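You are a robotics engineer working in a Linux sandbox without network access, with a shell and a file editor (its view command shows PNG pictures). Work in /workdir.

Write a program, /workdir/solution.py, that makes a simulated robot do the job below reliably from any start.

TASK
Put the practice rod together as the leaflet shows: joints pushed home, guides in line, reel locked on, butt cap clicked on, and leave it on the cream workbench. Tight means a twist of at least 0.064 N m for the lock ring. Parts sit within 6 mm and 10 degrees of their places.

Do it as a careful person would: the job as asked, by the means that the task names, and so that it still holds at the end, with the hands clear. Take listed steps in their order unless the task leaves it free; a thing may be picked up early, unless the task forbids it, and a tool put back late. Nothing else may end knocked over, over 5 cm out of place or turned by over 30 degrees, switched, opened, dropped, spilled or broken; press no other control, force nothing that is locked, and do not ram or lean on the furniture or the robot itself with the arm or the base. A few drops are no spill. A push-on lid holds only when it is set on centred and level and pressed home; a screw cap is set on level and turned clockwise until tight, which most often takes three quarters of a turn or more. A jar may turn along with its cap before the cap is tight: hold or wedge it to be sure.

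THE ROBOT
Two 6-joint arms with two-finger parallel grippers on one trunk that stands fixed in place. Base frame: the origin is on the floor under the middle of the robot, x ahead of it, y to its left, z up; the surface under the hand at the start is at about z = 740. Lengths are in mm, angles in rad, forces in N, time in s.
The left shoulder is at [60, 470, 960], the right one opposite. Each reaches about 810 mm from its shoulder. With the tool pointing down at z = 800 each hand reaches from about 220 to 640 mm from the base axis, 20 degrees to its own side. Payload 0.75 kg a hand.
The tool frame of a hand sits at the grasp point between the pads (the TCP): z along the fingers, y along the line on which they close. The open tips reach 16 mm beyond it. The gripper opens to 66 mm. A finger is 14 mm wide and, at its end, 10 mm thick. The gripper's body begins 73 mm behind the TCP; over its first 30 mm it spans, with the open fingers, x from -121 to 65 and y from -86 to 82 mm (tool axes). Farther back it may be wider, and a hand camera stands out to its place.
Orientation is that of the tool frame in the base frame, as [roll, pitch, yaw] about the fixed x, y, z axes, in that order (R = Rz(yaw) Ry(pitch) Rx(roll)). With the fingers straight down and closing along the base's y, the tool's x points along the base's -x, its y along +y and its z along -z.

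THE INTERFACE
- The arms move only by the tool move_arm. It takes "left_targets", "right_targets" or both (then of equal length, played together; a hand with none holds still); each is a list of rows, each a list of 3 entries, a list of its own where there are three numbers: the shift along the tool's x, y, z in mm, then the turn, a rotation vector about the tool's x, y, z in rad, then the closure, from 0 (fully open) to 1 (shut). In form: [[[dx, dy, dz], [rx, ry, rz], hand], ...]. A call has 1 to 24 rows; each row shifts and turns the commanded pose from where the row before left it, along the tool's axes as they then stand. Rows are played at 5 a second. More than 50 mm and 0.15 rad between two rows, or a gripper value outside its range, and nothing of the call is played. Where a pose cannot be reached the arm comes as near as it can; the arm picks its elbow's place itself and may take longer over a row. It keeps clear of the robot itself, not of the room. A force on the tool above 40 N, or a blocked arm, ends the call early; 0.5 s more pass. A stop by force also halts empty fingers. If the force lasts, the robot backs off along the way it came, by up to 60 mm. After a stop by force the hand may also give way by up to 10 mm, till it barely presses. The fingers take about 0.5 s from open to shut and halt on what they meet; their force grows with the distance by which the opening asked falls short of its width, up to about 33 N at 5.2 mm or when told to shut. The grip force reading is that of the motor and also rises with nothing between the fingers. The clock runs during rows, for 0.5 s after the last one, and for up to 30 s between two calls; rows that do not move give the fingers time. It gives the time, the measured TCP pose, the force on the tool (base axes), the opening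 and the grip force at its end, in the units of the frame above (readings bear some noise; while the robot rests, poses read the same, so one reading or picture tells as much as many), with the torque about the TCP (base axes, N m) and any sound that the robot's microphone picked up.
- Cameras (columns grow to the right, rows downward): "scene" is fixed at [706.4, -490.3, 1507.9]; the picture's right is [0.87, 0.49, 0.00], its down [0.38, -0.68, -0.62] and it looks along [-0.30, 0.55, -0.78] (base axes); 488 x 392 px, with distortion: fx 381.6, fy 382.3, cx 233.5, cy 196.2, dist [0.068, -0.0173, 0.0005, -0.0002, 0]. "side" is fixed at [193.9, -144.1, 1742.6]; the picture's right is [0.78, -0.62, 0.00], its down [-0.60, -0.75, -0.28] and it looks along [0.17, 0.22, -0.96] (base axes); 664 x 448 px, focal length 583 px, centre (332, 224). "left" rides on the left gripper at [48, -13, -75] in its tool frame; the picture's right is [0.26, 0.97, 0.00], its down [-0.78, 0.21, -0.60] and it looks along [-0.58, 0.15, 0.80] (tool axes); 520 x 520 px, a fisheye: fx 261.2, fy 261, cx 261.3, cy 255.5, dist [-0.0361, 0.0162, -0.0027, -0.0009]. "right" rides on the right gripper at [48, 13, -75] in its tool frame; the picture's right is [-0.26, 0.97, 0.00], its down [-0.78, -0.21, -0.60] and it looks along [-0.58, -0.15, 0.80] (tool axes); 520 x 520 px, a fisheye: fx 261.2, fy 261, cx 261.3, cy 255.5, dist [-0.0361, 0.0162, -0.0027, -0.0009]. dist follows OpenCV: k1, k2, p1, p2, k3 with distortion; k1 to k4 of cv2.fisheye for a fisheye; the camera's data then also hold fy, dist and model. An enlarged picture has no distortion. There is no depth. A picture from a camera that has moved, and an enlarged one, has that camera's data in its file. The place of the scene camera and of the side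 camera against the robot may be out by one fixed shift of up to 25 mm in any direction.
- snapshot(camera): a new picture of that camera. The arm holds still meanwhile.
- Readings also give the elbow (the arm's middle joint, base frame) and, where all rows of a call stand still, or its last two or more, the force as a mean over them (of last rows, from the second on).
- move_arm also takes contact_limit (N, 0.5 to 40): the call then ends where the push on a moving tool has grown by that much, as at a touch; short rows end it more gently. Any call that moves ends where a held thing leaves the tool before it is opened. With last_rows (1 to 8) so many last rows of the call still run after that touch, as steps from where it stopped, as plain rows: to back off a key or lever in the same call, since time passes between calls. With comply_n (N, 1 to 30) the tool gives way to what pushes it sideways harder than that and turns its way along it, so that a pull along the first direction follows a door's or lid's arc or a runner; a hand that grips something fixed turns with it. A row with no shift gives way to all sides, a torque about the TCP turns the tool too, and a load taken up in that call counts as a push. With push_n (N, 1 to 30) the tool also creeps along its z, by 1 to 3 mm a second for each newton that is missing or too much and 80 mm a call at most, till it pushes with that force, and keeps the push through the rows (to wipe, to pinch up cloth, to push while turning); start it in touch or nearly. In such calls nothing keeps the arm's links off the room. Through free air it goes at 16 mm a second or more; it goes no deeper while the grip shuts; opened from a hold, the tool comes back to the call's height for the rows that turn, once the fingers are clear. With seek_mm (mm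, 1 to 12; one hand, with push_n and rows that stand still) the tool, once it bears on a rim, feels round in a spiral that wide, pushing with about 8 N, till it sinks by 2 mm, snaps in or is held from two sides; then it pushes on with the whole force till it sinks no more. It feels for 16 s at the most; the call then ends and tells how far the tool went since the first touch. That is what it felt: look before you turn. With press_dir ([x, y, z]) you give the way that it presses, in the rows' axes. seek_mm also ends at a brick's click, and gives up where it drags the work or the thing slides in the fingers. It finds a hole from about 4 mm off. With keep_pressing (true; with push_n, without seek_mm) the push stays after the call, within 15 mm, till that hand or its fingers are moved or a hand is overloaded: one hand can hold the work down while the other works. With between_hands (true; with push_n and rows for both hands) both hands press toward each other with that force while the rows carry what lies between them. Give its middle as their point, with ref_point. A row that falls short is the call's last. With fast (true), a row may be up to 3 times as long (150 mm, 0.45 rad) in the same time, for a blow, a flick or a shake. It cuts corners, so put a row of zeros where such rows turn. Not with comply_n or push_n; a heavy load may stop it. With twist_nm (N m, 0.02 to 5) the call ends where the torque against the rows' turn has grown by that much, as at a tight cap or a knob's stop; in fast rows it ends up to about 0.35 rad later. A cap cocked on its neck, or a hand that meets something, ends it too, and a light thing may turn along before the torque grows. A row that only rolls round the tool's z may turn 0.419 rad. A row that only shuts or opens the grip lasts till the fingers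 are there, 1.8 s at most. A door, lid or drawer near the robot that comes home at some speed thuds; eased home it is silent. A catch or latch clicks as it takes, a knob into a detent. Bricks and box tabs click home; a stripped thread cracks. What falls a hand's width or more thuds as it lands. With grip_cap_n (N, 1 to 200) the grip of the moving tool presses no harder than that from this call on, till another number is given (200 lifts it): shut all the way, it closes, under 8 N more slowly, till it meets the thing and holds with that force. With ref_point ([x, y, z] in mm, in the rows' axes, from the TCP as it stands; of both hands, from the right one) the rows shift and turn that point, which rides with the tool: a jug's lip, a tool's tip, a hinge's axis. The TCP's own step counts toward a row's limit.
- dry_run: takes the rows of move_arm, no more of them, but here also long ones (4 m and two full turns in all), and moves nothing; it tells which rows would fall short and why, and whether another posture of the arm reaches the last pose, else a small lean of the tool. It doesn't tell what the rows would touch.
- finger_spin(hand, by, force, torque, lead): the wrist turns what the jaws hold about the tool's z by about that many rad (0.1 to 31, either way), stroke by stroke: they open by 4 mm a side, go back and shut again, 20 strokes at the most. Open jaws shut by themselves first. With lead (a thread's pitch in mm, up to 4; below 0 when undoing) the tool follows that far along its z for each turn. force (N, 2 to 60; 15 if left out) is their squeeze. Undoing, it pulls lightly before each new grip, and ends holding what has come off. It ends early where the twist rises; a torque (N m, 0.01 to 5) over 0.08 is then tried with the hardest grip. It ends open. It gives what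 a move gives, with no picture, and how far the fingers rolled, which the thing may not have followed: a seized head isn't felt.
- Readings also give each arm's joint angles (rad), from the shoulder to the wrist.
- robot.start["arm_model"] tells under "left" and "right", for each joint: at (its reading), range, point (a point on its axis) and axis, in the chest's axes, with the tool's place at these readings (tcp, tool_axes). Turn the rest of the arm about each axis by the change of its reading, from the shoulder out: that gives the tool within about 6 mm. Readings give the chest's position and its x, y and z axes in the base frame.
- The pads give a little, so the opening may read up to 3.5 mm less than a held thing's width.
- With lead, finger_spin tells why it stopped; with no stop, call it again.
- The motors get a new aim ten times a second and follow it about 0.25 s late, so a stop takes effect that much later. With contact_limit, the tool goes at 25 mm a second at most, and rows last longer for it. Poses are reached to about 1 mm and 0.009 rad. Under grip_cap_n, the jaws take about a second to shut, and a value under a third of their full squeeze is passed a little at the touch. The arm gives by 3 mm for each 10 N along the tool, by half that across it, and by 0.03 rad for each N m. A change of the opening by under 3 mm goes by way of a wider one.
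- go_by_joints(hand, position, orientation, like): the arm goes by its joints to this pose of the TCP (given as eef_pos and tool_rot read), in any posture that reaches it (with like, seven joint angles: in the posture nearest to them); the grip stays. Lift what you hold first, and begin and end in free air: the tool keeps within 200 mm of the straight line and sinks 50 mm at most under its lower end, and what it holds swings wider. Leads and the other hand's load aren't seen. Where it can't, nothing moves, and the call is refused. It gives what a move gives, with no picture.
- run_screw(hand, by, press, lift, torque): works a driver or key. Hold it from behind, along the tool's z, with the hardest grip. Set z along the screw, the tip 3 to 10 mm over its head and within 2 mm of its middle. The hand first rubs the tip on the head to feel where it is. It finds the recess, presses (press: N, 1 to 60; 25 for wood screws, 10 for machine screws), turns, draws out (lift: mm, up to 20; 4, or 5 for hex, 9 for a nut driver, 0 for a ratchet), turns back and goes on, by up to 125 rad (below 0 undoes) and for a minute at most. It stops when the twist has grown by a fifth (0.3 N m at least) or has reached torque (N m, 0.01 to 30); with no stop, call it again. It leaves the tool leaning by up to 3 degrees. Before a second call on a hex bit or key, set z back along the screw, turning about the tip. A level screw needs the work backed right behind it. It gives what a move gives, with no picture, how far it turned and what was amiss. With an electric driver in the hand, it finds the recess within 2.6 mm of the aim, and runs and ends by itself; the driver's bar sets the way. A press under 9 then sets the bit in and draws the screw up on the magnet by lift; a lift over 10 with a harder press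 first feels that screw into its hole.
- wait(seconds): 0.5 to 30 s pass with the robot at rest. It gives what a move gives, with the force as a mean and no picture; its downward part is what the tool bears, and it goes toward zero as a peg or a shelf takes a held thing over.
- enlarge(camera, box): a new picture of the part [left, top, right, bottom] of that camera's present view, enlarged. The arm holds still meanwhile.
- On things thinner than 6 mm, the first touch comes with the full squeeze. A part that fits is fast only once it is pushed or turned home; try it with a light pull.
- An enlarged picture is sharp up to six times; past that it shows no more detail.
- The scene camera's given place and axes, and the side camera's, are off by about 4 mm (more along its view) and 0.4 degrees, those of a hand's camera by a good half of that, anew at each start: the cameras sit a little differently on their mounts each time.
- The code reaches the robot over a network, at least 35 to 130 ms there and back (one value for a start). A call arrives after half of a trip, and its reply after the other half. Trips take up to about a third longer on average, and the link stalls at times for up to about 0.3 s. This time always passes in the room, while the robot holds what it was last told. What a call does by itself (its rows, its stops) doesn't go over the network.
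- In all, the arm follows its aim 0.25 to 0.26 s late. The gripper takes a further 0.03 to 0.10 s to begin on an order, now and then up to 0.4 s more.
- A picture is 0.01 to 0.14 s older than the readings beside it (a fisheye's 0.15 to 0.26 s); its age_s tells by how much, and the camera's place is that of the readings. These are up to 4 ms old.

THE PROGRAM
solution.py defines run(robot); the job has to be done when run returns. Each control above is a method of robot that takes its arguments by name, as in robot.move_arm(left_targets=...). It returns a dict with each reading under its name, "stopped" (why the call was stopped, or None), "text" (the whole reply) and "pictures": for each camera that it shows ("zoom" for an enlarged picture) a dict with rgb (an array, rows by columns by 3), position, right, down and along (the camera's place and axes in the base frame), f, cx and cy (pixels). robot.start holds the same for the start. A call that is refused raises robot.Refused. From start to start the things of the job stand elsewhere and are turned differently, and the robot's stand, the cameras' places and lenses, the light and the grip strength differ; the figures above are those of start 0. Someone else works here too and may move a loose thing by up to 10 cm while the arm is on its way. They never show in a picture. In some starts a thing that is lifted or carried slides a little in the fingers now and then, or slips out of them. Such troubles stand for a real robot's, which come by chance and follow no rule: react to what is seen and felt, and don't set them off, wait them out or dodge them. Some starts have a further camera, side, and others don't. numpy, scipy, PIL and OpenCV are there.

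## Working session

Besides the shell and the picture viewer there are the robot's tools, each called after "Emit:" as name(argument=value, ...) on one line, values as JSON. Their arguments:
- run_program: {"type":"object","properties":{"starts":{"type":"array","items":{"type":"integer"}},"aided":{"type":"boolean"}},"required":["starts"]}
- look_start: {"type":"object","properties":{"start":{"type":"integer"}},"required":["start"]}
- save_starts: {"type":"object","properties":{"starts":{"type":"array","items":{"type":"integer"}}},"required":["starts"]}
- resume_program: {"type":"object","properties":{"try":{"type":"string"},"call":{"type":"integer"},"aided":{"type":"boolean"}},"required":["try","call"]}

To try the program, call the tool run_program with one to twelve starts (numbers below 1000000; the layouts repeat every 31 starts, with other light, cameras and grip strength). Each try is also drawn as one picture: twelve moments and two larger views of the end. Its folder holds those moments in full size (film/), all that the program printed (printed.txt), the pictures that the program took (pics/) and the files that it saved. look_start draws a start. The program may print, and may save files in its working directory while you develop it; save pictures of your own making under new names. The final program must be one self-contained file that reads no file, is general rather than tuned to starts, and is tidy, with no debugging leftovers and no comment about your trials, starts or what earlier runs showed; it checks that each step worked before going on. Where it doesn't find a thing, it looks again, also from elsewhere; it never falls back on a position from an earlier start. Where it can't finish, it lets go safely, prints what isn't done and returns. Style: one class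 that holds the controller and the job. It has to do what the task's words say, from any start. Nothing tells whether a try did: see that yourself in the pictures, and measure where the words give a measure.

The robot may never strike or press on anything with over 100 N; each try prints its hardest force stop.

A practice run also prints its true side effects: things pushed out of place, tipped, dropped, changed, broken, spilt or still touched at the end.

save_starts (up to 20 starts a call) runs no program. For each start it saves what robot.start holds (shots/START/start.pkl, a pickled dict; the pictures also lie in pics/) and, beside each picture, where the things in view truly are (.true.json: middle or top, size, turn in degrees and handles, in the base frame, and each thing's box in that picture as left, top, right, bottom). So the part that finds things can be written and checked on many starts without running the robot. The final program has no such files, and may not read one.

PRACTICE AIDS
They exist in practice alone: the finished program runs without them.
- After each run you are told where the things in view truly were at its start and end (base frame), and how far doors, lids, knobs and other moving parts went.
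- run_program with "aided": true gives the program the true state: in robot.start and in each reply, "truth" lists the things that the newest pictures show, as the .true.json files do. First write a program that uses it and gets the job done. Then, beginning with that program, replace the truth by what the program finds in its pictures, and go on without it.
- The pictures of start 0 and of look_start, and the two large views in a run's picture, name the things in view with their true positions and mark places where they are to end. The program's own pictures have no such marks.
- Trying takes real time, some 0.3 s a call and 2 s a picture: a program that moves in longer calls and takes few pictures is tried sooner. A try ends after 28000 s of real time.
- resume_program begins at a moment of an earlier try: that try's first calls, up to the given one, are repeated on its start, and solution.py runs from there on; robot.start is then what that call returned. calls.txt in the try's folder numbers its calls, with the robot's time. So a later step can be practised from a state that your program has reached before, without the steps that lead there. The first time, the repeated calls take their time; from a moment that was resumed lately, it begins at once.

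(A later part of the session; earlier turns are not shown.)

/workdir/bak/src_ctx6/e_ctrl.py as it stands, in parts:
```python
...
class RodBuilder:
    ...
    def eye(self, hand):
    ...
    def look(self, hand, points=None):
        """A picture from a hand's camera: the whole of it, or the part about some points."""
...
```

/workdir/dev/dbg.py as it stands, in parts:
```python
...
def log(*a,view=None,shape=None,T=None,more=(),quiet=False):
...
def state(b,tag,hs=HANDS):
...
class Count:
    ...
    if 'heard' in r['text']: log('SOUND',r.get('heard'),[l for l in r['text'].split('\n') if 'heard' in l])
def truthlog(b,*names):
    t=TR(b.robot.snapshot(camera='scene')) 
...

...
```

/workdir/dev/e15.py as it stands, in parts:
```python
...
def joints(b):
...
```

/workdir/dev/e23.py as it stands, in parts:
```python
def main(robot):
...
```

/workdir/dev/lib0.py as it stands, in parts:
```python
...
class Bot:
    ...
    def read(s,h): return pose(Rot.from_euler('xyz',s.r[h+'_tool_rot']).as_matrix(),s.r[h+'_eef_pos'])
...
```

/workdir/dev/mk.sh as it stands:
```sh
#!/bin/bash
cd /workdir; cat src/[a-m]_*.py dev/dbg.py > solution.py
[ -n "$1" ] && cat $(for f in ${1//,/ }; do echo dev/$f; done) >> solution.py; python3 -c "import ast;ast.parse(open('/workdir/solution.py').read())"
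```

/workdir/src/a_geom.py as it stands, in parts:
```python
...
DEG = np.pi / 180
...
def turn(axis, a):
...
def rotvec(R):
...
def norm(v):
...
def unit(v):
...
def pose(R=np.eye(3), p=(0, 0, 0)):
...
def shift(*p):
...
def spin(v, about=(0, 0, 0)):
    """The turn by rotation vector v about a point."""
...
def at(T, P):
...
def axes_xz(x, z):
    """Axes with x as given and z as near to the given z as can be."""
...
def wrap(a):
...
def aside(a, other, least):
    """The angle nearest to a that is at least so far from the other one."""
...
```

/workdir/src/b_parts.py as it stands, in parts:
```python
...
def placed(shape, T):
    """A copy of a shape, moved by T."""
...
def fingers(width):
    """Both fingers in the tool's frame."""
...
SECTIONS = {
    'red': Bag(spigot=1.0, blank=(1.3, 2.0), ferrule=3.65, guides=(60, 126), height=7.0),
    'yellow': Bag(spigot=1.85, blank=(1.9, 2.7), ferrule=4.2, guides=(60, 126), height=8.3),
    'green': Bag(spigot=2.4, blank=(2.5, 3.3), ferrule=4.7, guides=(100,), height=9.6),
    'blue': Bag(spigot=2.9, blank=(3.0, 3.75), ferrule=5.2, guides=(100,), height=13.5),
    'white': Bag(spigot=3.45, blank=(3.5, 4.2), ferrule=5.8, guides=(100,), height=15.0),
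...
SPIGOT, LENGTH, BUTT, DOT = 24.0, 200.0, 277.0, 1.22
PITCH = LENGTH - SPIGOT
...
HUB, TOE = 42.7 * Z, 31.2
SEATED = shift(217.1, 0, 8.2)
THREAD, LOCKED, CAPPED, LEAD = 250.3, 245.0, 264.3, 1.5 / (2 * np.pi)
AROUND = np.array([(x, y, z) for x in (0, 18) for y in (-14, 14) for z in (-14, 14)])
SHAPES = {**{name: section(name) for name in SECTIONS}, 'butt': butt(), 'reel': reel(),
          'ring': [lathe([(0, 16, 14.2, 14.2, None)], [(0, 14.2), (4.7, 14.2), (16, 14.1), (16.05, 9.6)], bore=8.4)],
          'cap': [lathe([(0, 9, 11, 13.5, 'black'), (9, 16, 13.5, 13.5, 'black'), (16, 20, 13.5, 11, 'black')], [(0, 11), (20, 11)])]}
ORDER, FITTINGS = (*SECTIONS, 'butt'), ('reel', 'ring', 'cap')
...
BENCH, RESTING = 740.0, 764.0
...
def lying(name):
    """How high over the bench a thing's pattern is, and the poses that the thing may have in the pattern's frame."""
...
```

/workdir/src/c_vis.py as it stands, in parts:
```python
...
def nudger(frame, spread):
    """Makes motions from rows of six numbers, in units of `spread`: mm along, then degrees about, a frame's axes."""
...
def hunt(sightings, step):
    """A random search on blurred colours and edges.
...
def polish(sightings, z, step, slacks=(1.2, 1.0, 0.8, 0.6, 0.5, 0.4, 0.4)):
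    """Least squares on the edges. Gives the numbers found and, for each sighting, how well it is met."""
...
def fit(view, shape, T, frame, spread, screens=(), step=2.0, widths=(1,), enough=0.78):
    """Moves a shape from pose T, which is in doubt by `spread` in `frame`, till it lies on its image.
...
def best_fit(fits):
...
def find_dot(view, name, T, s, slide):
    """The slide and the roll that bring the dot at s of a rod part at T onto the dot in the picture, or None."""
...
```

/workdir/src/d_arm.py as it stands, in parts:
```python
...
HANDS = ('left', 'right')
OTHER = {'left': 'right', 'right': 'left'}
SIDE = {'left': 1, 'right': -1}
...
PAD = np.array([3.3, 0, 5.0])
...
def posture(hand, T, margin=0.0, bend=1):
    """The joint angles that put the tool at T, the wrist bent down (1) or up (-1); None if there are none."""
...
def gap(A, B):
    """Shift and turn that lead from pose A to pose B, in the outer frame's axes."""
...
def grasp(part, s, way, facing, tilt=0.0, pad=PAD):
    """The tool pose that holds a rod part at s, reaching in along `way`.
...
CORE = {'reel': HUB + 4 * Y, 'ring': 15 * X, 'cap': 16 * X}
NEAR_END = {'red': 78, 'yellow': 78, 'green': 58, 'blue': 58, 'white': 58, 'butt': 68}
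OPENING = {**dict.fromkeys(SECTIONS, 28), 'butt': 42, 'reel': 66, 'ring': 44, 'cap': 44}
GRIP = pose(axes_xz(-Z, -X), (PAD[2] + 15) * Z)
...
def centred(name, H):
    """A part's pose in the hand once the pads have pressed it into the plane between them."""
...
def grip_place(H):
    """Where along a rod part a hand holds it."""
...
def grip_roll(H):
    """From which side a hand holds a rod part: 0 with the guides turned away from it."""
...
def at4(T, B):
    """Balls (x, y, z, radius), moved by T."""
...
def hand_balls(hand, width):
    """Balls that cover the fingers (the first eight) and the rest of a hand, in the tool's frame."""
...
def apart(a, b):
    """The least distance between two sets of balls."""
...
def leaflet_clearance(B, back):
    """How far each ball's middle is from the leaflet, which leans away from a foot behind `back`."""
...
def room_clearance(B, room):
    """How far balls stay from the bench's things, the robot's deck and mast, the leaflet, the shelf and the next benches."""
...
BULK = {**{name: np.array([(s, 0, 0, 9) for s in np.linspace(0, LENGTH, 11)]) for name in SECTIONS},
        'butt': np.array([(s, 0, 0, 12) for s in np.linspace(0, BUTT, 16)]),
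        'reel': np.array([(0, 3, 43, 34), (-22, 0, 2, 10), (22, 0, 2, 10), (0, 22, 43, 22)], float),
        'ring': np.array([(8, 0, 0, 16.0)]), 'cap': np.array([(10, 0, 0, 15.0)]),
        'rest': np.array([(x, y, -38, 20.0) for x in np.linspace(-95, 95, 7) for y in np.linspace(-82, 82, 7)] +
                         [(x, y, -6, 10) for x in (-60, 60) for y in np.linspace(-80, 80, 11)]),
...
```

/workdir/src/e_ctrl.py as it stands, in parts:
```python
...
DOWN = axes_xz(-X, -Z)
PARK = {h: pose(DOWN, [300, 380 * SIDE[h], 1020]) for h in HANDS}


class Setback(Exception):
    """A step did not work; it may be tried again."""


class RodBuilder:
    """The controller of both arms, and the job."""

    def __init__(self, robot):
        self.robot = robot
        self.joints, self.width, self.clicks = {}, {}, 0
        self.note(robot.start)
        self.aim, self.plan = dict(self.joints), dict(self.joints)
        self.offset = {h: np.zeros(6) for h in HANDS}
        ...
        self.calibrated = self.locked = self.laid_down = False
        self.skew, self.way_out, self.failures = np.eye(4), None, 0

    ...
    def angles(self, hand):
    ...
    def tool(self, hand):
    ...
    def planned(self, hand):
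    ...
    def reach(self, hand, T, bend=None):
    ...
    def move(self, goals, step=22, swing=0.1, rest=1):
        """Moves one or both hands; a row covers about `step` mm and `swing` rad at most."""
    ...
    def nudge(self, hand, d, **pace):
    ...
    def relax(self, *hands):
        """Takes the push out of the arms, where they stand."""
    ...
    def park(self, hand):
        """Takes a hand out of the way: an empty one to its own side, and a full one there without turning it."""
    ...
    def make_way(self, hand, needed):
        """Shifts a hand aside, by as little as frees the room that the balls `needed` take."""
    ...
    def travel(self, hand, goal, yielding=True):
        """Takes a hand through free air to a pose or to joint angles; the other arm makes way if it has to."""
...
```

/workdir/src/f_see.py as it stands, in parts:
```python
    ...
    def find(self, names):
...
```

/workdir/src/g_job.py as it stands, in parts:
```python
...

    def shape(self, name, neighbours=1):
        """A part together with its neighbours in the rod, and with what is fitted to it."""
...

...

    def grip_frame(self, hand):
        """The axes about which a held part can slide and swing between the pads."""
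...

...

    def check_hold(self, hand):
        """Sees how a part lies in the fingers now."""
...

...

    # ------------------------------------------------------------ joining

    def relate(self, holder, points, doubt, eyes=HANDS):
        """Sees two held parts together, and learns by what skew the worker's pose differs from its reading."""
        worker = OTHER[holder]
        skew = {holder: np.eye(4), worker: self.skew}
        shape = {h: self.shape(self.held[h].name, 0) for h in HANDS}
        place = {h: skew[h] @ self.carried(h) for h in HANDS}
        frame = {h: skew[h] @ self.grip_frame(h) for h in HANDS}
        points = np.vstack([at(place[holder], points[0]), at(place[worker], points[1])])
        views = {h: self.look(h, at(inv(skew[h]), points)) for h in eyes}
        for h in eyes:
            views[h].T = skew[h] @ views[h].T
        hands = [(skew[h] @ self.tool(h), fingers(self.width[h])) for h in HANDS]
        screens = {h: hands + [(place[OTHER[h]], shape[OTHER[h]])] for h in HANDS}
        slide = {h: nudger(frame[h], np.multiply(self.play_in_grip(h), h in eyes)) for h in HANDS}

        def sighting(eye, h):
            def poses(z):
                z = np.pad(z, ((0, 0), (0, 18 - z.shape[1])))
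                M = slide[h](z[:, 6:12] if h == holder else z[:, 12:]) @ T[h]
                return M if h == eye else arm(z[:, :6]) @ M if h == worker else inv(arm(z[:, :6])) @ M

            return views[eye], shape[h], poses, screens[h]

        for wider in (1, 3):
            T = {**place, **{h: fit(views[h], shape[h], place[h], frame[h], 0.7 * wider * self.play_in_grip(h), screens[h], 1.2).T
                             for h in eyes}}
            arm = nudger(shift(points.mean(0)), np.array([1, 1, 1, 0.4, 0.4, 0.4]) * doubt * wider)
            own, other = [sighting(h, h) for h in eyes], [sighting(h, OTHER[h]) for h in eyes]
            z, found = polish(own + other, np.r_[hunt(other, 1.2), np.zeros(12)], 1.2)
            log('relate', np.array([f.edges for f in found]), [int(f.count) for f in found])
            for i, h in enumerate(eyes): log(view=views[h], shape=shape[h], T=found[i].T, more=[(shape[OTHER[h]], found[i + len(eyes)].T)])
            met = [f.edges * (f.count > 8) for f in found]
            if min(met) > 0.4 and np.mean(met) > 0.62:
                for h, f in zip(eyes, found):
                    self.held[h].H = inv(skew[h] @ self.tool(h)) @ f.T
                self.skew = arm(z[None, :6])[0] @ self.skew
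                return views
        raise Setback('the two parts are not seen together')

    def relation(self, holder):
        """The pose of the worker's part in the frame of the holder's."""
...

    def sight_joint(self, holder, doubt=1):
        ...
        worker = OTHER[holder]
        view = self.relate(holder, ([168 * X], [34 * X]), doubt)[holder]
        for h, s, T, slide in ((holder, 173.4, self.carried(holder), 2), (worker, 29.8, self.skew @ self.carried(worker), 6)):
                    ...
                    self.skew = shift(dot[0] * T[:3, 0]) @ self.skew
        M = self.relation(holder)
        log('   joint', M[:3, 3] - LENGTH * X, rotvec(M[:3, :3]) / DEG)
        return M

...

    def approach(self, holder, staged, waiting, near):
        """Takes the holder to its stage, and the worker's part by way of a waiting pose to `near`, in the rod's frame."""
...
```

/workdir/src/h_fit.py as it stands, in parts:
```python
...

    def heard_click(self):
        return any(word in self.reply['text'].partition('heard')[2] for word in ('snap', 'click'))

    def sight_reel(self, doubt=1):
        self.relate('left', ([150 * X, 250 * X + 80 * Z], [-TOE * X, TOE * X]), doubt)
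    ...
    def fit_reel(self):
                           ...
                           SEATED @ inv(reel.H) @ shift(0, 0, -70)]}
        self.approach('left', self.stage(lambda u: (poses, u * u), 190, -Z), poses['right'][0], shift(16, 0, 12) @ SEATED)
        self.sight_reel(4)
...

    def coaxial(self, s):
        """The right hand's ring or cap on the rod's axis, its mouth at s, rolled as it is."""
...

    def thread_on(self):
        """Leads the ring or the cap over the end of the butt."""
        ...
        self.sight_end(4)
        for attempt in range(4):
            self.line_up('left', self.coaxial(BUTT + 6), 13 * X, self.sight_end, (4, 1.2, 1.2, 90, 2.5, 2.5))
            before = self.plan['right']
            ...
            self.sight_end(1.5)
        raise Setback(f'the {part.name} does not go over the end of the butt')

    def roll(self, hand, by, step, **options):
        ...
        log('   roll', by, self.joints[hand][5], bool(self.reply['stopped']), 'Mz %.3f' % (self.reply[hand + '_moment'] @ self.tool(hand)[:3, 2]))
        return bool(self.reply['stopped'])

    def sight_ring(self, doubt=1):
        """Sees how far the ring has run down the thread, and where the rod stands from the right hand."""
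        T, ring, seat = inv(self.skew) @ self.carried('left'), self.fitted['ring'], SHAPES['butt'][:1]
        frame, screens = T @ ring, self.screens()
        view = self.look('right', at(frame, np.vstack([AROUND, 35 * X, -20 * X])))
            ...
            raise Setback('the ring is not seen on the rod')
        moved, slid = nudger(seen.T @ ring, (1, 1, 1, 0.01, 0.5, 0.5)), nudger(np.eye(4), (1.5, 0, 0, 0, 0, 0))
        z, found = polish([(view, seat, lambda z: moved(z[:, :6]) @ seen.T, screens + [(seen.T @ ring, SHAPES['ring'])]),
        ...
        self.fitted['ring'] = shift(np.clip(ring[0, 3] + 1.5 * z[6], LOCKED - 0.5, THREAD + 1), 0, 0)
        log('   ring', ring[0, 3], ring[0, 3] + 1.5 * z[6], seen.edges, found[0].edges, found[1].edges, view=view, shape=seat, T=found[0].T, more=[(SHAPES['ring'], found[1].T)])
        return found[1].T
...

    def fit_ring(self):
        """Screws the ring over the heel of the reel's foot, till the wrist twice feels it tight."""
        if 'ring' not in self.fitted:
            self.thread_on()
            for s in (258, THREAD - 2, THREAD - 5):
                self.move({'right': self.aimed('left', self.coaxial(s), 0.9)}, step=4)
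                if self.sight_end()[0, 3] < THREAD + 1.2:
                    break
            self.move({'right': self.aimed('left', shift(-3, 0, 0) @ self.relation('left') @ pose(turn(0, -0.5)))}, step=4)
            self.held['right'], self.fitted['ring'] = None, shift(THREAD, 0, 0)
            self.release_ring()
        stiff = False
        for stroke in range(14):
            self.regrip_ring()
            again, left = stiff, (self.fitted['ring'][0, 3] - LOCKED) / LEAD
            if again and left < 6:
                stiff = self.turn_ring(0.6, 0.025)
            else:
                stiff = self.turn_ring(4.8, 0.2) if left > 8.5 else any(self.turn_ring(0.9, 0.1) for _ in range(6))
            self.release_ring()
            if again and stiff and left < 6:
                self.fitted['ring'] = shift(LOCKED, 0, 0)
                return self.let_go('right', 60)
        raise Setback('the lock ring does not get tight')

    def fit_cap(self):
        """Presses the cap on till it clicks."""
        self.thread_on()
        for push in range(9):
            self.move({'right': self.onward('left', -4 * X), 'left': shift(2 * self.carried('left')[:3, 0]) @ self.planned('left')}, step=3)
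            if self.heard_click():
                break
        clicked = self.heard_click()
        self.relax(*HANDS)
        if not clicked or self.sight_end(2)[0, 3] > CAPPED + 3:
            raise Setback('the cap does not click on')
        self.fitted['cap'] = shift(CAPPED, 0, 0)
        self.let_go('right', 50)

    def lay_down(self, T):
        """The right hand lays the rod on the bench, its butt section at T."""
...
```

```bash
cd /workdir/dev; cat > sub.py <<'E'
def sub(f,a,b,n=1):
    f='/workdir/'+f; s=open(f).read()
    if a not in s: print('NOT FOUND',f,a[:70]); return
    open(f,'w').write(s.replace(a,b,n))
def cut(f,a,b,new):
    """replace from the start of a up to the start of b (b=None: end)"""
    f='/workdir/'+f; s=open(f).read()
    try: i=s.index(a); j=len(s) if b is None else s.index(b,i+1)
    except ValueError: print('NOT FOUND',f,a[:50],'..',b and b[:50]); open('/tmp/lost.txt','a').write(new); return
    open(f,'w').write(s[:i]+new+s[j:])
E
cat > /tmp/ed.py <<'E'
from sub import *
sub('src/e_ctrl.py',"PARK = {h: pose(DOWN, [300, 380 * SIDE[h], 1020]) for h in HANDS}\n","""PARK = {h: pose(DOWN, [300, 380 * SIDE[h], 1020]) for h in HANDS}
PICKER = {**dict.fromkeys(SECTIONS, 'left'), **dict.fromkeys(('butt', *FITTINGS), 'right')}


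def hold(hand, name, s, roll, play, side):
    \"\"\"A hand's grip on the rod: by which part, where, from which side give or take `play`, and which way it faces.\"\"\"
    return Bag(hand=hand, name=name, s=s, roll=roll * DEG, play=play * DEG, side=side)


# While a part is the rod's last: the grip in which the next one is fitted, and a spare grip for the other hand.
HOLDS = {**{name: (hold('right', name, 155, roll, 8, 1), hold('left', name, NEAR_END[name], roll - 180, 25, -1))
            for name, roll in (('red', 197), ('yellow', 156), ('green', 134), ('blue', 200))},
         'white': (hold('left', 'white', 155, 190, 8, 1), hold('right', 'blue', 60, 197, 8, 1)),
         'butt': (hold('left', 'butt', 135, -45, 15, 1), hold('right', 'butt', 80, 90, 4, -1))}
""")
F='src/g_job.py'
cut(F,"    def shape(self","    def grip_frame","")
cut(F,"    def check_hold","    # ------------------------------------------------------------ joining",'''    def holds(self, hand):
        """Sees how a part lies in the fingers now, and tells whether it does. Empty fingers are noted as such."""
        part = self.held[hand]
        if self.width[hand] < 0.8:
            self.held[hand], self.search_near = None, self.tool(hand)[:2, 3]
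            return False
        part.H = centred(part.name, part.H)
        view, shape = self.look(hand), self.shape(part.name)
        found = fit(view, shape, self.carried(hand), self.grip_frame(hand), (2, 0.8, 2, 2, 2, 0.7), self.screens(),
                    widths=(1, 2.2, 4, 8), enough=0.75)
        H = inv(self.tool(hand)) @ found.T
        off = at(H, CORE.get(part.name, grip_place(H) * X)) - PAD
        log('hold', hand, part.name, found.merit, found.colour, int(found.count), 'at', at(inv(H), PAD), 'off', off, 'dir', H[:3, 0], 'g', grip_roll(H) / DEG, 'w', self.width[hand], view=view, shape=shape, T=found.T)
        if found.merit < 0.5 or abs(off[1]) > 8 or norm(off) > 18 or self.width[hand] < 0.6 * part.width - 1:
            return False
        part.H = H
        return True

    def check_hold(self, hand):
        name = self.held[hand].name
        if not self.holds(hand):
            raise Setback(f'the {name} part has slipped in the {hand} hand')

    def take(self, hand, name, T):
        """Shuts the fingers on a part that stands at T."""
        H = inv(self.tool(hand)) @ T
        log('   before closing', at(inv(H), PAD), 'g', grip_roll(H) / DEG)
        self.grip(hand, 0, 4)
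        if self.width[hand] < 0.8:
            raise Setback(f'the {hand} hand missed the {name} part')
        self.held[hand] = Bag(name=name, H=centred(name, H), width=self.width[hand])

    def withdraw(self):
        """Takes the working hand back by the way out that was noted; if it holds nothing, it opens first."""
        (hand, *shifts), self.way_out = self.way_out, None
        if not self.held[hand] and self.closure[hand] == 1:
            self.grip(hand, min(66, self.width[hand] + 26))
        for d in shifts:
            self.nudge(hand, d, step=6 if self.held[hand] else 12)

    def let_go(self, hand):
        """Leaves what a hand holds on the bench."""
        self.held[hand], self.way_out = None, (hand, 75 * Z)
        self.withdraw()

    def part_with(self, hand):
        """While both hands hold the rod, takes the strain out of the arms and lets one hand go."""
        self.held[hand], self.way_out = None, (hand, -55 * self.tool(hand)[:3, 2])
        self.relax(*HANDS)
        self.withdraw()

    def clutter(self, name):
        """Balls that cover what lies on the bench, but for one part."""
        return np.vstack([at4(T, BULK[other]) for other, T in self.place.items() if other != name])

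    def best_grip(self, hand, name, T, carrying=False):
        """The best way for a hand to pick a part up at T, with its cost; for carrying it far, a leaning one."""
        back, clutter, best = max(self.room.back, T[0, 3] + 50), self.clutter(name), Bag(cost=np.inf)
        for cost, grip in grips(name, name in self.strays):
            G = grip(T)
            if all(posture(hand, shift(0, 0, up) @ G, 0.06) is not None for up in (0, 90)):
                B = at4(G, hand_balls(hand, OPENING[name]))
                cost += 5 * max(0, (B[:, 3] - leaflet_clearance(B, back)).max()) - 100 * carrying * norm(G[:2, 2])
                if name in self.strays or name in FITTINGS:
                    cost += 3 * max(0, -apart(B, clutter))
                best = Bag(cost=cost, grip=grip) if cost < best.cost else best
        return best

    def pick(self, hand, name):
        """Lifts a part off the bench."""
        T = self.place[name]
        best = self.best_grip(hand, name, T, name in FITTINGS and hand != PICKER[name])
        if best.cost == np.inf:
            del self.place[name]
            raise Setback(f'the {name} part is out of reach')
        grip = best.grip
        core = CORE.get(name, grip_place(inv(grip(T)) @ T) * X)
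        turns = np.array({'reel': (1, 12, 1), 'ring': (0.01, 1, 1), 'cap': (0.01, 1, 1)}.get(name, (4, 1.5, 1.5)))
        log('PICK', hand, name, T[:3, 3], 'cost', float(best.cost), 'z', grip(T)[:3, 2])
        self.closure[hand] = 0.0
        self.travel(hand, self.reach(hand, shift(0, 0, 72) @ grip(T), 1))
        T = self.see(hand, name, T, (5, 5, 5, *turns), T @ shift(core))
        self.closure[hand], self.way_out = 1 - OPENING[name] / 66, (hand, 65 * Z)
        self.move({hand: shift(0, 0, 34 if name == 'reel' else 22) @ grip(T)}, step=10)
        for attempt in range(3):
            T = self.place[name] = self.see(hand, name, T, (2, 2, 2, *turns / 2.5), T @ shift(core))
            off = (grip(T) - self.tool(hand))[:3, 3]
            log('   off', off)
            if abs(off[:2] @ self.tool(hand)[:2, 1]) < (1 if name == 'reel' else 3):
                break
            self.nudge(hand, 0.8 * off * [1, 1, 0], step=4)
        self.move({hand: shift(0, 0, off[2]) @ self.planned(hand) if name == 'reel' else grip(T)}, step=6)
        self.search_near = at(self.place.pop(name), core)[:2]
        self.take(hand, name, T)
        self.way_out = None
        self.nudge(hand, 25 * Z, step=8, rest=0)
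        self.nudge(hand, 65 * Z)
        if not self.holds(hand):
            if self.held[hand]:
                self.nudge(hand, -84 * Z, step=10)
                self.let_go(hand)
            raise Setback(f'the {name} part has slipped in the {hand} hand')

    def free_place(self, hand):
        """A pose on the bench for what a hand holds: clear of all else, and where it is easily picked up again."""
        part, room = self.held[hand], self.room
        load, clutter = at4(inv(part.H), self.load(hand)), self.clutter(part.name)
        length, middle = np.ptp(load[:, 0]), (load[:, 0].max() + load[:, 0].min()) / 2
        if part.name in ORDER:
            roll, height = grip_roll(part.H), 13 + 3 * ('reel' in self.fitted)
            roll += np.clip(np.copysign(np.pi / 2, roll) - roll, -0.5, 0.5)
            lie = pose(turn(1, -0.012 * (length > BUTT)) @ axes_xz(X, -Z) @ turn(0, -roll), (-middle, 0, height))
        else:
            lie = shift(0, 0, lying(part.name)[0]) @ lying(part.name)[1][0]
        sway, places = min(np.pi, (450 / max(length, 1)) ** 2), []
        low, high = (room.edge + 30, room.right + length / 2, -sway), (600, room.left - length / 2, sway)
        for x, y, yaw in self.dice.uniform(low, high, (2500, 3)):
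            T = pose(turn(2, yaw - np.pi / 2), (x, y, BENCH)) @ lie
            G = T @ inv(part.H)
            if all(posture(hand, shift(0, 0, up) @ G, 0.08) is not None for up in (0, 95)):
                B, body = at4(T, load), at4(G, hand_balls(hand, OPENING[part.name]))
                inside = np.min([B[:, 0] - room.edge, room.back - 30 - B[:, 0], room.left - B[:, 1], B[:, 1] - room.right] - B[:, 3])
                free = min(45, inside + 12, apart(B, clutter), 30 + apart(body, clutter), 30 + room_clearance(body[8:], room))
                places.append(Bag(T=T, cost=-3 * free + self.dice.random()))
        if not places:
            raise Setback(f'there is no place to put the {part.name} part')
        places = sorted(places, key=lambda place: place.cost)[:120]
        for place in places if self.next_part() else ():
            place.cost += min(200, self.best_grip(PICKER[part.name], part.name, place.T).cost)
        log('free place', *[(round(p.cost), p.T[:3, 3].round(), p.T[:2, 0]) for p in sorted(places, key=lambda place: place.cost)[:1]], len(places))
        return min(places, key=lambda place: place.cost).T

    def put_down(self, hand):
        """Lays what a hand holds on a free place of the bench, and sees that it lies there."""
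        part, T = self.held[hand], self.free_place(hand)
        above = shift(0, 0, 95) @ spin(0.04 * np.cross(Z, T[:3, 0]) * (part.name in self.rod), T[:3, 3]) @ T
        self.make_way(OTHER[hand], at4(T @ inv(part.H), self.load(hand)))
        self.travel(hand, self.reach(hand, above @ inv(part.H), 1))
        self.way_out = hand, 60 * Z
        for up in (32, -3):
            if not self.holds(hand) and not self.held[hand]:
                raise Setback(f'the {part.name} part has slipped out of the {hand} hand')
            self.move({hand: shift(0, 0, up) @ T @ inv(part.H)}, step=6, swing=0.02)
        state(self, 'down', [hand])
        self.holds(hand)
        T, self.search_near = self.tool(hand) @ part.H, self.tool(hand)[:2, 3]
        self.strays.add(part.name)
        self.let_go(hand)
        spread = (4, 4, 4, 10, 1.5, 1.5) if part.name in ORDER else (3, 3, 3, 1.5, 1.5, 1.5)
        self.place[part.name] = self.see(hand, part.name, T, spread, T @ shift(CORE.get(part.name, 100 * X)))
        self.laid_down = not self.next_part()

    def hand_over(self, giver, wanted):
        """The other hand takes the upright rod, as near to a wanted grip as the giver's hand allows."""
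        taker, part, name = OTHER[giver], self.held[giver], wanted.name
        onward = shift(PITCH * (ORDER.index(name) - ORDER.index(part.name)), 0, 0)
        taken = grip_place(part.H @ onward)
        if abs(wanted.s - taken) < 40:
            return self.put_down(giver)
        s = taken + np.copysign(max(55, abs(wanted.s - taken)), wanted.s - taken)
        roll = aside(wanted.roll, grip_roll(part.H), 105 * DEG * (abs(s - taken) < 140))
        log('OVER', taker, name, float(s), roll / DEG)

        def grip_at(T, u):
            return grasp(T, s, T[:3, :3] @ turn(0, roll + wanted.play * u) @ Z, wanted.side, (10 + 5 * wanted.side) * DEG)

        def scene(u):
            G, H = grip_at(np.eye(4), u), inv(part.H @ onward)
            close = apart(*[at4(T, hand_balls(h, 20))[8:] for h, T in ((giver, H), (taker, G))])
            return {giver: [H, H @ shift(0, 0, -60), H], taker: [G @ shift(0, 0, -45), G]}, u * u + (max(0, 15 - close) / 3) ** 2

        staged = self.stage(scene, (s + taken) / 2, -Z)
        self.travel(giver, staged[giver])
        self.check_hold(giver)
        self.closure[taker] = 1 - (50 if name == 'butt' else 40) / 66
        T, u = self.carried(giver) @ onward, staged['u']
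        self.travel(taker, self.reach(taker, grip_at(T, u) @ shift(0, 0, -45), np.sign(staged[taker][4])), False)
        T = self.see(taker, name, T, (4, 4, 4, 3, 2, 2), T @ shift(s, 0, 0))
        self.way_out = taker, -45 * self.tool(taker)[:3, 2]
        self.move({taker: grip_at(T, u) @ shift(0, 0, -16)}, step=8)
        T = self.see(taker, name, T, (2, 2, 2, 2, 1, 1), T @ shift(s, 0, 0))
        self.move({taker: grip_at(T, u)}, step=5)
        self.take(taker, name, T)
        self.part_with(giver)
        self.check_hold(taker)

''')
cut(F,"    def relate(self","    def relation(self",'''    def relate(self, holder, points, doubt, eyes=HANDS):
        """Sees two held parts together, and learns by what skew the worker's pose differs from its reading."""
        worker = OTHER[holder]
        skew = {holder: np.eye(4), worker: self.skew}
        shape = {h: self.shape(self.held[h].name, 0, ['ring']) for h in HANDS}
        place = {h: skew[h] @ self.carried(h) for h in HANDS}
        frame = {h: skew[h] @ self.grip_frame(h) for h in HANDS}
        points = np.vstack([at(place[holder], points[0]), at(place[worker], points[1])])
        views = {h: self.look(h, at(inv(skew[h]), points)) for h in eyes}
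        for h in eyes:
            views[h].T = skew[h] @ views[h].T
        around = [(skew[h] @ self.tool(h), fingers(self.width[h])) for h in HANDS]
        around += [(place[holder] @ SEATED, SHAPES['reel'])] * ('reel' in self.fitted)
        screens = {h: around + [(place[OTHER[h]], shape[OTHER[h]])] for h in HANDS}
        slide = {h: nudger(frame[h], np.multiply(self.play_in_grip(h), h in eyes)) for h in HANDS}
        T = {**place, **{h: fit(views[h], shape[h], place[h], frame[h], 0.7 * self.play_in_grip(h), screens[h], 1.2, (1, 3)).T
                         for h in eyes}}

        def sighting(eye, h):
            def poses(z):
                z = np.pad(z, ((0, 0), (0, 18 - z.shape[1])))
                M = slide[h](z[:, 6:12] if h == holder else z[:, 12:]) @ T[h]
                return M if h == eye else arm(z[:, :6]) @ M if h == worker else inv(arm(z[:, :6])) @ M

            return views[eye], shape[h], poses, screens[h]

        own, other, tried = [sighting(h, h) for h in eyes], [sighting(h, OTHER[h]) for h in eyes], []
        for wider in (0, 1, 3, 6):
            arm = nudger(shift(points.mean(0)), np.array([1, 1, 1, 0.4, 0.4, 0.4]) * doubt * max(1, wider))
            z, found = polish(own + other, np.r_[hunt(other, 1.2) if wider else np.zeros(6), np.zeros(12)], 1.2)
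            met = [f.edges * (f.count > 8) for f in found]
            tried.append(Bag(merit=np.mean(met) - 0.004 * wider, least=min(met), found=found, skew=arm(z[None, :6])[0]))
            if wider and best_fit(tried).least > 0.75:
                break
        best = best_fit(tried)
        log('relate', np.array([f.edges for f in best.found]), [int(f.count) for f in best.found], np.array([t.merit for t in tried]))
        for i, h in enumerate(eyes): log(view=views[h], shape=shape[h], T=best.found[i].T, more=[(shape[OTHER[h]], best.found[i + len(eyes)].T)])
        if best.least < 0.4 or best.merit < 0.62:
            raise Setback('the two parts are not seen together')
        self.skew = best.skew @ self.skew
        for h, f in zip(eyes, best.found):
            self.held[h].H = inv(skew[h] @ self.tool(h)) @ f.T
            views[h].T = best.skew @ views[h].T if h == worker else views[h].T
        return views

''')
cut(F,"        view = self.relate(holder, ([168","        M = self.relation(holder)\n        log('   joint'",'''        views = self.relate(holder, ([168 * X], [34 * X]), doubt)
        for h, s, T, slide in ((holder, 173.4, self.carried(holder), 2), (worker, 29.8, self.skew @ self.carried(worker), 6)):
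            part = self.held[h]
            dots = (find_dot(views[eye], part.name, T, s, slide) for eye in (holder, worker))
            dot = next((dot for dot in dots if dot is not None), None)
            if dot is not None:
                part.H, part.dotted = part.H @ pose(turn(0, dot[1])), True
                if abs(dot[1]) > 20 * DEG:
                    raise Setback(f'the {part.name} part has rolled in the {h} hand')
                if h == worker and T[:3, 0] @ (T[:3, 3] - at(self.carried(holder), 190 * X)) < 0:
                    self.skew = shift(dot[0] * T[:3, 0]) @ self.skew
''')
cut(F,"    def approach(self",None,'''    def approach(self, holder, staged, waiting, near, *way_out):
        """Takes the holder to its stage, and the worker by way of a waiting pose till its part is at `near`.

        The poses and the shifts of the way out are in the frame of the holder's part.
        """
        worker = OTHER[holder]
        self.travel(holder, staged[holder])
        self.check_hold(holder)
        self.travel(worker, self.reach(worker, self.carried(holder) @ waiting, np.sign(staged[worker][4])), False)
        if self.held[worker]:
            self.check_hold(worker)
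        self.skew, self.way_out = np.eye(4), (worker, *[self.carried(holder)[:3, :3] @ d for d in way_out])
        self.move({worker: self.carried(holder) @ near @ inv(self.held[worker].H if self.held[worker] else GRIP)}, step=8)

    def join(self, holder):
        """Pushes the spigot of the worker's part home in the ferrule of the holder's, dots in line."""
        worker = OTHER[holder]
        a, b = self.held[holder], self.held[worker]
        poses = {holder: [inv(a.H), inv(a.H) @ shift(0, 0, -70), shift(6, 0, 0) @ inv(a.H)],
                 worker: [shift(LENGTH + 45, 0, 0) @ inv(b.H), shift(PITCH - 12, 0, 0) @ inv(b.H)]}
        self.approach(holder, self.stage(lambda u: (poses, u * u), LENGTH, -Z), poses[worker][0], shift(LENGTH + 11, 0, 0), 45 * X)
        a.dotted = b.dotted = False
        self.sight_joint(holder, 4)

        def in_line(s):
            return pose(turn(0, -0.6 * self.twist), s * X)

        for attempt in range(4):
            self.line_up(holder, in_line(LENGTH + 4.5), 13 * X, lambda: self.sight_joint(holder), (4, 1.3, 1.3, 4, 3, 3))
            if not (a.dotted and b.dotted):
                raise Setback(f'the dots of the {a.name} and {b.name} parts are not both seen')
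            before = self.plan[worker]
            self.move({worker: self.onward(holder, (LENGTH - 7 - self.relation(holder)[0, 3]) * X)}, step=3)
            M = self.sight_joint(holder)
            if norm(M[1:3, 3]) < 1.5 and M[0, 3] < LENGTH - 2.5:
                break
            log('MISSED')
            self.move({worker: before}, step=5)
            self.sight_joint(holder, 1.5)
        else:
            raise Setback(f'the {b.name} spigot does not find its ferrule')
        for depth in (14, 15.5, 17, 17.5):
            self.move({worker: self.aimed(holder, in_line(LENGTH - depth), 0.9)}, step=3)
            if abs(gap(self.sight_joint(holder), in_line(0))[3]) < 2.2 * DEG:
                break
        for extra in (7, 11, 15):
            home = self.onward(holder, (PITCH - extra - self.relation(holder)[0, 3]) * X)
            self.move({worker: home, holder: shift(0.4 * extra * self.carried(holder)[:3, 0]) @ self.planned(holder)}, step=4)
            state(self, 'pushed')
            self.relax(holder, worker)
            M = self.sight_joint(holder, 1.5)
            roll = rotvec(M[:3, :3])[0]
            if max(abs(roll), abs(self.twist + roll)) > 7 * DEG:
                raise Setback(f'the dots of the {a.name} and {b.name} parts are out of line')
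            if M[0, 3] < PITCH + 1.2:
                self.rod.append(b.name)
                self.twist += roll
                return self.part_with(holder)
        raise Setback(f'the {b.name} spigot does not go home')
''')
F='src/h_fit.py'
cut(F,"    def heard_click","    def sight_reel","")
cut(F,"        self.approach('left', self.stage(lambda u: (poses, u * u), 190","    def coaxial",'''        self.approach('left', self.stage(lambda u: (poses, u * u), 190, -Z), poses['right'][0], shift(16, 0, 12) @ SEATED,
                      14 * X + 2 * Z, 6 * X + 25 * Z)
        self.sight_reel(4)
        for sideways in (1.5, 2.1, 0.8, 1.5, -0.2, 2.8):
            self.line_up('left', shift(9, sideways, 1) @ SEATED, 13 * X + 3 * Z, self.sight_reel, (4, 0.8, 1.5, 2.5, 1.5, 3), -TOE)
            before, clicks = self.plan['right'], self.clicks
            self.move({'right': self.onward('left', (SEATED[0, 3] - self.relation('left')[0, 3]) * X - 3 * Z)}, step=3)
            for push in range(8):
                short = 0 if self.clicks > clicks else self.sight_reel(1.3)[0, 3] - SEATED[0, 3]
                if self.clicks > clicks or push > 1 and short > 5:
                    break
                self.move({'right': self.onward('left', -5 * X - Z * (push < 1))}, step=3)
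            if self.clicks > clicks or short < 0.5:
                self.fitted['reel'] = SEATED
                return self.part_with('right')
            log('REEL BLOCKED')
            self.move({'right': before}, step=5)
            self.sight_reel(1.5)
        raise Setback('the reel does not click under the hood')

    def sight_end(self, doubt=1):
        self.relate('left', ([200 * X, BUTT * X, *(LOCKED * X + AROUND)], AROUND), doubt, ['right'])
        M = self.relation('left')
        log('   end', M[:3, 3], 'dir', M[1:3, 0] / DEG)
        return M

''')
cut(F,"    def thread_on","        for attempt in range(4):\n            self.line_up('left', self.coaxial",'''    def face_end(self, name):
        """Brings the right hand, with the ring or the cap or empty, in front of the butt's end."""
        butt, H = self.held['left'], self.held['right'].H if self.held['right'] else GRIP

        def scene(u):
            stops = ((325, H), (245, H), (240, GRIP if name == 'ring' else H))
            return {'left': [inv(butt.H)], 'right': [pose(turn(0, 2 * u), s * X) @ inv(M) for s, M in stops]}, 0

        staged = self.stage(scene, 230, unit([0, -1, -0.3]))
        self.approach('left', staged, scene(staged['u'])[0]['right'][0], pose(turn(0, 2 * staged['u']), 300 * X), 60 * X)

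    def thread_on(self, name):
        """Leads the ring or the cap over the end of the butt."""
        self.face_end(name)
        self.sight_end(4)
''')
sub(F,"f'the {part.name} does not go over","f'the {name} does not go over")
cut(F,"        return bool(self.reply['stopped'])","    def sight_ring",'''        if self.reply['stopped']:
            self.aim[hand][5], self.plan[hand][5] = self.joints[hand][5], self.angles(hand)[5]
        return bool(self.reply['stopped'])

''')
cut(F,"        frame, screens = T @ ring","        moved, slid",'''        frame, screens = T @ ring, self.screens() + [(T @ SEATED, SHAPES['reel'])]
        view, shape = self.look('right', at(frame, np.vstack([AROUND, 35 * X, -45 * X]))), seat + placed(SHAPES['ring'], ring)
        seen = fit(view, shape, T, frame, np.array([2.5, 2.5, 2.5, 0.01, 1.5, 1.5]) * doubt, screens, 1.2, (1, 2, 4), 0.85)
        if seen.merit < 0.62:
            log('   ring?', seen.merit, view=view, shape=shape, T=seen.T)
            raise Setback('the ring is not seen on the rod')
''')
sub(F,"1.5 * z[6], seen.edges,","1.5 * z[6], seen.merit,")
cut(F,"    def fit_ring",None,'''    def fit_ring(self):
        """Sets the ring on the thread of the reel seat, and tightens it."""
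        self.thread_on('ring')
        for s in (258, THREAD - 2, THREAD - 5):
            self.move({'right': self.aimed('left', self.coaxial(s), 0.9)}, step=4)
            seen = self.sight_end()[0, 3]
            if seen < THREAD + 1.2:
                break
        if seen > THREAD + 4:
            raise Setback('the ring does not reach the thread')
        self.move({'right': self.aimed('left', shift(-3, 0, 0) @ self.relation('left') @ pose(turn(0, -0.5)))}, step=4)
        self.held['right'], self.fitted['ring'] = None, shift(THREAD, 0, 0)
        self.release_ring()
        self.tighten_ring()

    def return_to_ring(self):
        self.closure['right'] = 1 - OPENING['ring'] / 66
        self.face_end('ring')
        self.face_ring(38, 2)
        self.tighten_ring()

    def tighten_ring(self):
        """Screws the ring over the heel of the reel's foot, till the wrist twice feels it tight."""
        stiff = False
        for stroke in range(14):
            self.regrip_ring()
            left = (self.fitted['ring'][0, 3] - LOCKED) / LEAD
            again = stiff and left < 6.5
            if again:
                stiff = self.turn_ring(0.6, 0.025)
            else:
                stiff = self.turn_ring(4.8, 0.2) if left > 6.5 else any(self.turn_ring(0.9, 0.1) for _ in range(6))
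            self.release_ring()
            if again and stiff:
                self.fitted['ring'], self.locked = shift(LOCKED, 0, 0), True
                return self.withdraw()
        raise Setback('the lock ring does not get tight')

    def fit_cap(self):
        """Presses the cap on till it clicks."""
        self.thread_on('cap')
        clicks = self.clicks
        for push in range(9):
            counter = shift(2 * self.carried('left')[:3, 0]) @ self.planned('left')
            self.move({'right': self.onward('left', -4 * X), 'left': counter}, step=3)
            if self.clicks > clicks:
                self.fitted['cap'] = shift(CAPPED, 0, 0)
                return self.part_with('right')
            if norm(self.sight_end(1.5)[1:3, 3]) > 3.5:
                break
        raise Setback('the cap does not click on')
''')
open('/workdir/src/i_plan.py','w').write('''
    # ------------------------------------------------------------ the job

    def missing(self):
        return [name for name in (*ORDER, *FITTINGS) if name not in self.rod and name not in self.fitted]

    def next_part(self):
        return 'ring' if 'ring' in self.fitted and not self.locked else next(iter(self.missing()), None)

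    def holder(self):
        return next((h for h in HANDS if self.held[h] and self.held[h].name in self.rod), None)

    def has(self, wanted):
        """Whether the rod is held about as wanted."""
        part = self.held[wanted.hand]
        return bool(part and part.name == wanted.name and part.H[0, 0] * wanted.side > 0
                    and abs(grip_place(part.H) - wanted.s) < (18 if part.name == 'butt' else 11)
                    and abs(wrap(grip_roll(part.H) - wanted.roll)) < 20 * DEG + 1.5 * wanted.play)

    def step(self):
        """Does the next thing that the job needs, from however things stand."""
        if not self.calibrated:
            return self.calibrate()
        name, last, holder = self.next_part(), self.rod[-1], self.holder()
        wanted, spare = HOLDS[last][::1 if name else -1]
        ready, passed = self.has(wanted) and not self.start_afresh, wanted if holder == spare.hand else spare
        for hand, part in self.held.items():
            if part and hand != holder:
                if not ready or part.name != name or name in ORDER and grip_place(part.H) > 95:
                    return self.put_down(hand)
                return self.join(holder) if name in ORDER else getattr(self, 'fit_' + name)()
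        lost = [part for part in [last] * (not holder) + self.missing() if part not in self.place]
        if lost:
            return self.find(lost)
        for part in self.missing():
            if self.best_grip(PICKER[part], part, self.place[part]).cost > 190:
                if holder != OTHER[PICKER[part]]:
                    return self.pick(OTHER[PICKER[part]], part)
                if part == name:
                    return self.hand_over(holder, passed)
        if not holder:
            costs = {h: self.best_grip(h, last, self.place[last]).cost + 200 * (h != PICKER[last]) for h in HANDS}
            return self.pick(min(costs, key=costs.get), last)
        if not ready:
            self.start_afresh = False
            return self.hand_over(holder, passed)
        if not name:
            return self.put_down(holder)
        return self.return_to_ring() if name in self.fitted else self.pick(OTHER[holder], name)

    def regroup(self):
        """After a setback: parts the hands, and sees what they still hold. What cannot be made out is put down."""
        if self.way_out:
            self.withdraw()
        for hand in HANDS:
            if self.held[hand] and not self.holds(hand) and self.held[hand]:
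                self.park(hand)
                if not self.holds(hand) and self.held[hand]:
                    self.put_down(hand)

    def clear_hands(self):
        """Puts down whatever is still held, and parks the arms."""
        for hand in sorted(HANDS, key=lambda h: h == self.holder()):
            if self.held[hand]:
                self.put_down(hand)
        for hand in HANDS:
            self.park(hand)

    def attempt(self, action):
        """Does something after getting over the last setback, if there was one. Tells whether it went well."""
        try:
            if self.setback:
                self.regroup()
            self.setback = None
            action()
        except (Setback, self.robot.Refused, ValueError, cv2.error) as trouble:
            self.setback, self.failures = str(trouble), self.failures + 1
            self.start_afresh = self.failures % 4 == 0
            log('SETBACK', self.failures, trouble, trace(trouble))
        return not self.setback

    def build(self):
        for _ in range(150):
            if self.laid_down or self.failures > 14:
                break
            before = self.calibrated, self.next_part()
            self.attempt(self.step)
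            if before != (self.calibrated, self.next_part()):
                self.failures, self.start_afresh = 0, False
                log('DONE', before[1], self.robot.n)
        reason = self.setback
        cleared = any(self.attempt(self.clear_hands) for _ in range(4))
        undone = [f'the {name} part is not fitted' for name in self.missing()] + [what for what, done in (
            ('the lock ring is not tight', self.locked), ('the rod is not laid on the bench', self.laid_down),
            ('the hands are not clear', cleared)) if not done]
        print(f'Not done: {"; ".join(undone)}. Last trouble: {reason}.' if undone else 'The rod is put together and lies on the bench.')


def run(robot):
    RodBuilder(robot).build()
''')
sub('src/e_ctrl.py',"self.skew, self.way_out, self.failures = np.eye(4), None, 0","self.skew, self.way_out = np.eye(4), None\n        self.setback, self.failures, self.start_afresh = None, 0, False")
s=open('dbg.py').read()
s=s[:s.index('def truthlog')]+'''def trace(e):
    import traceback
    return ' < '.join(f'{f.name}' for f in traceback.extract_tb(e.__traceback__)[::-1][:5]) if isinstance(e,Setback) else traceback.format_exc()
def run(robot):
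    import traceback
    b=RodBuilder(Count(robot)); ME[0]=b
    try: main(b) if 'main' in globals() else b.build()
    except Exception as e:
        log('CRASH',traceback.format_exc()); print('CRASH',repr(e)[:100])
        if 'Fake' in type(robot).__name__: raise
'''
open('dbg.py','w').write(s)
E
PYTHONPATH=. python3 /tmp/ed.py; ./mk.sh; grep -n "cradle\|(110" ../src/d_arm.py
```

```text
93:    places += [(120, s, tilt) for s in (110, 130, 150) for tilt in (-15, 0, 15)] * (stray or name == 'butt')
172:        'cradle': np.array([(x, y, -38, 20.0) for x in np.linspace(68, 188, 6) for y in (-14, 14)] +
```

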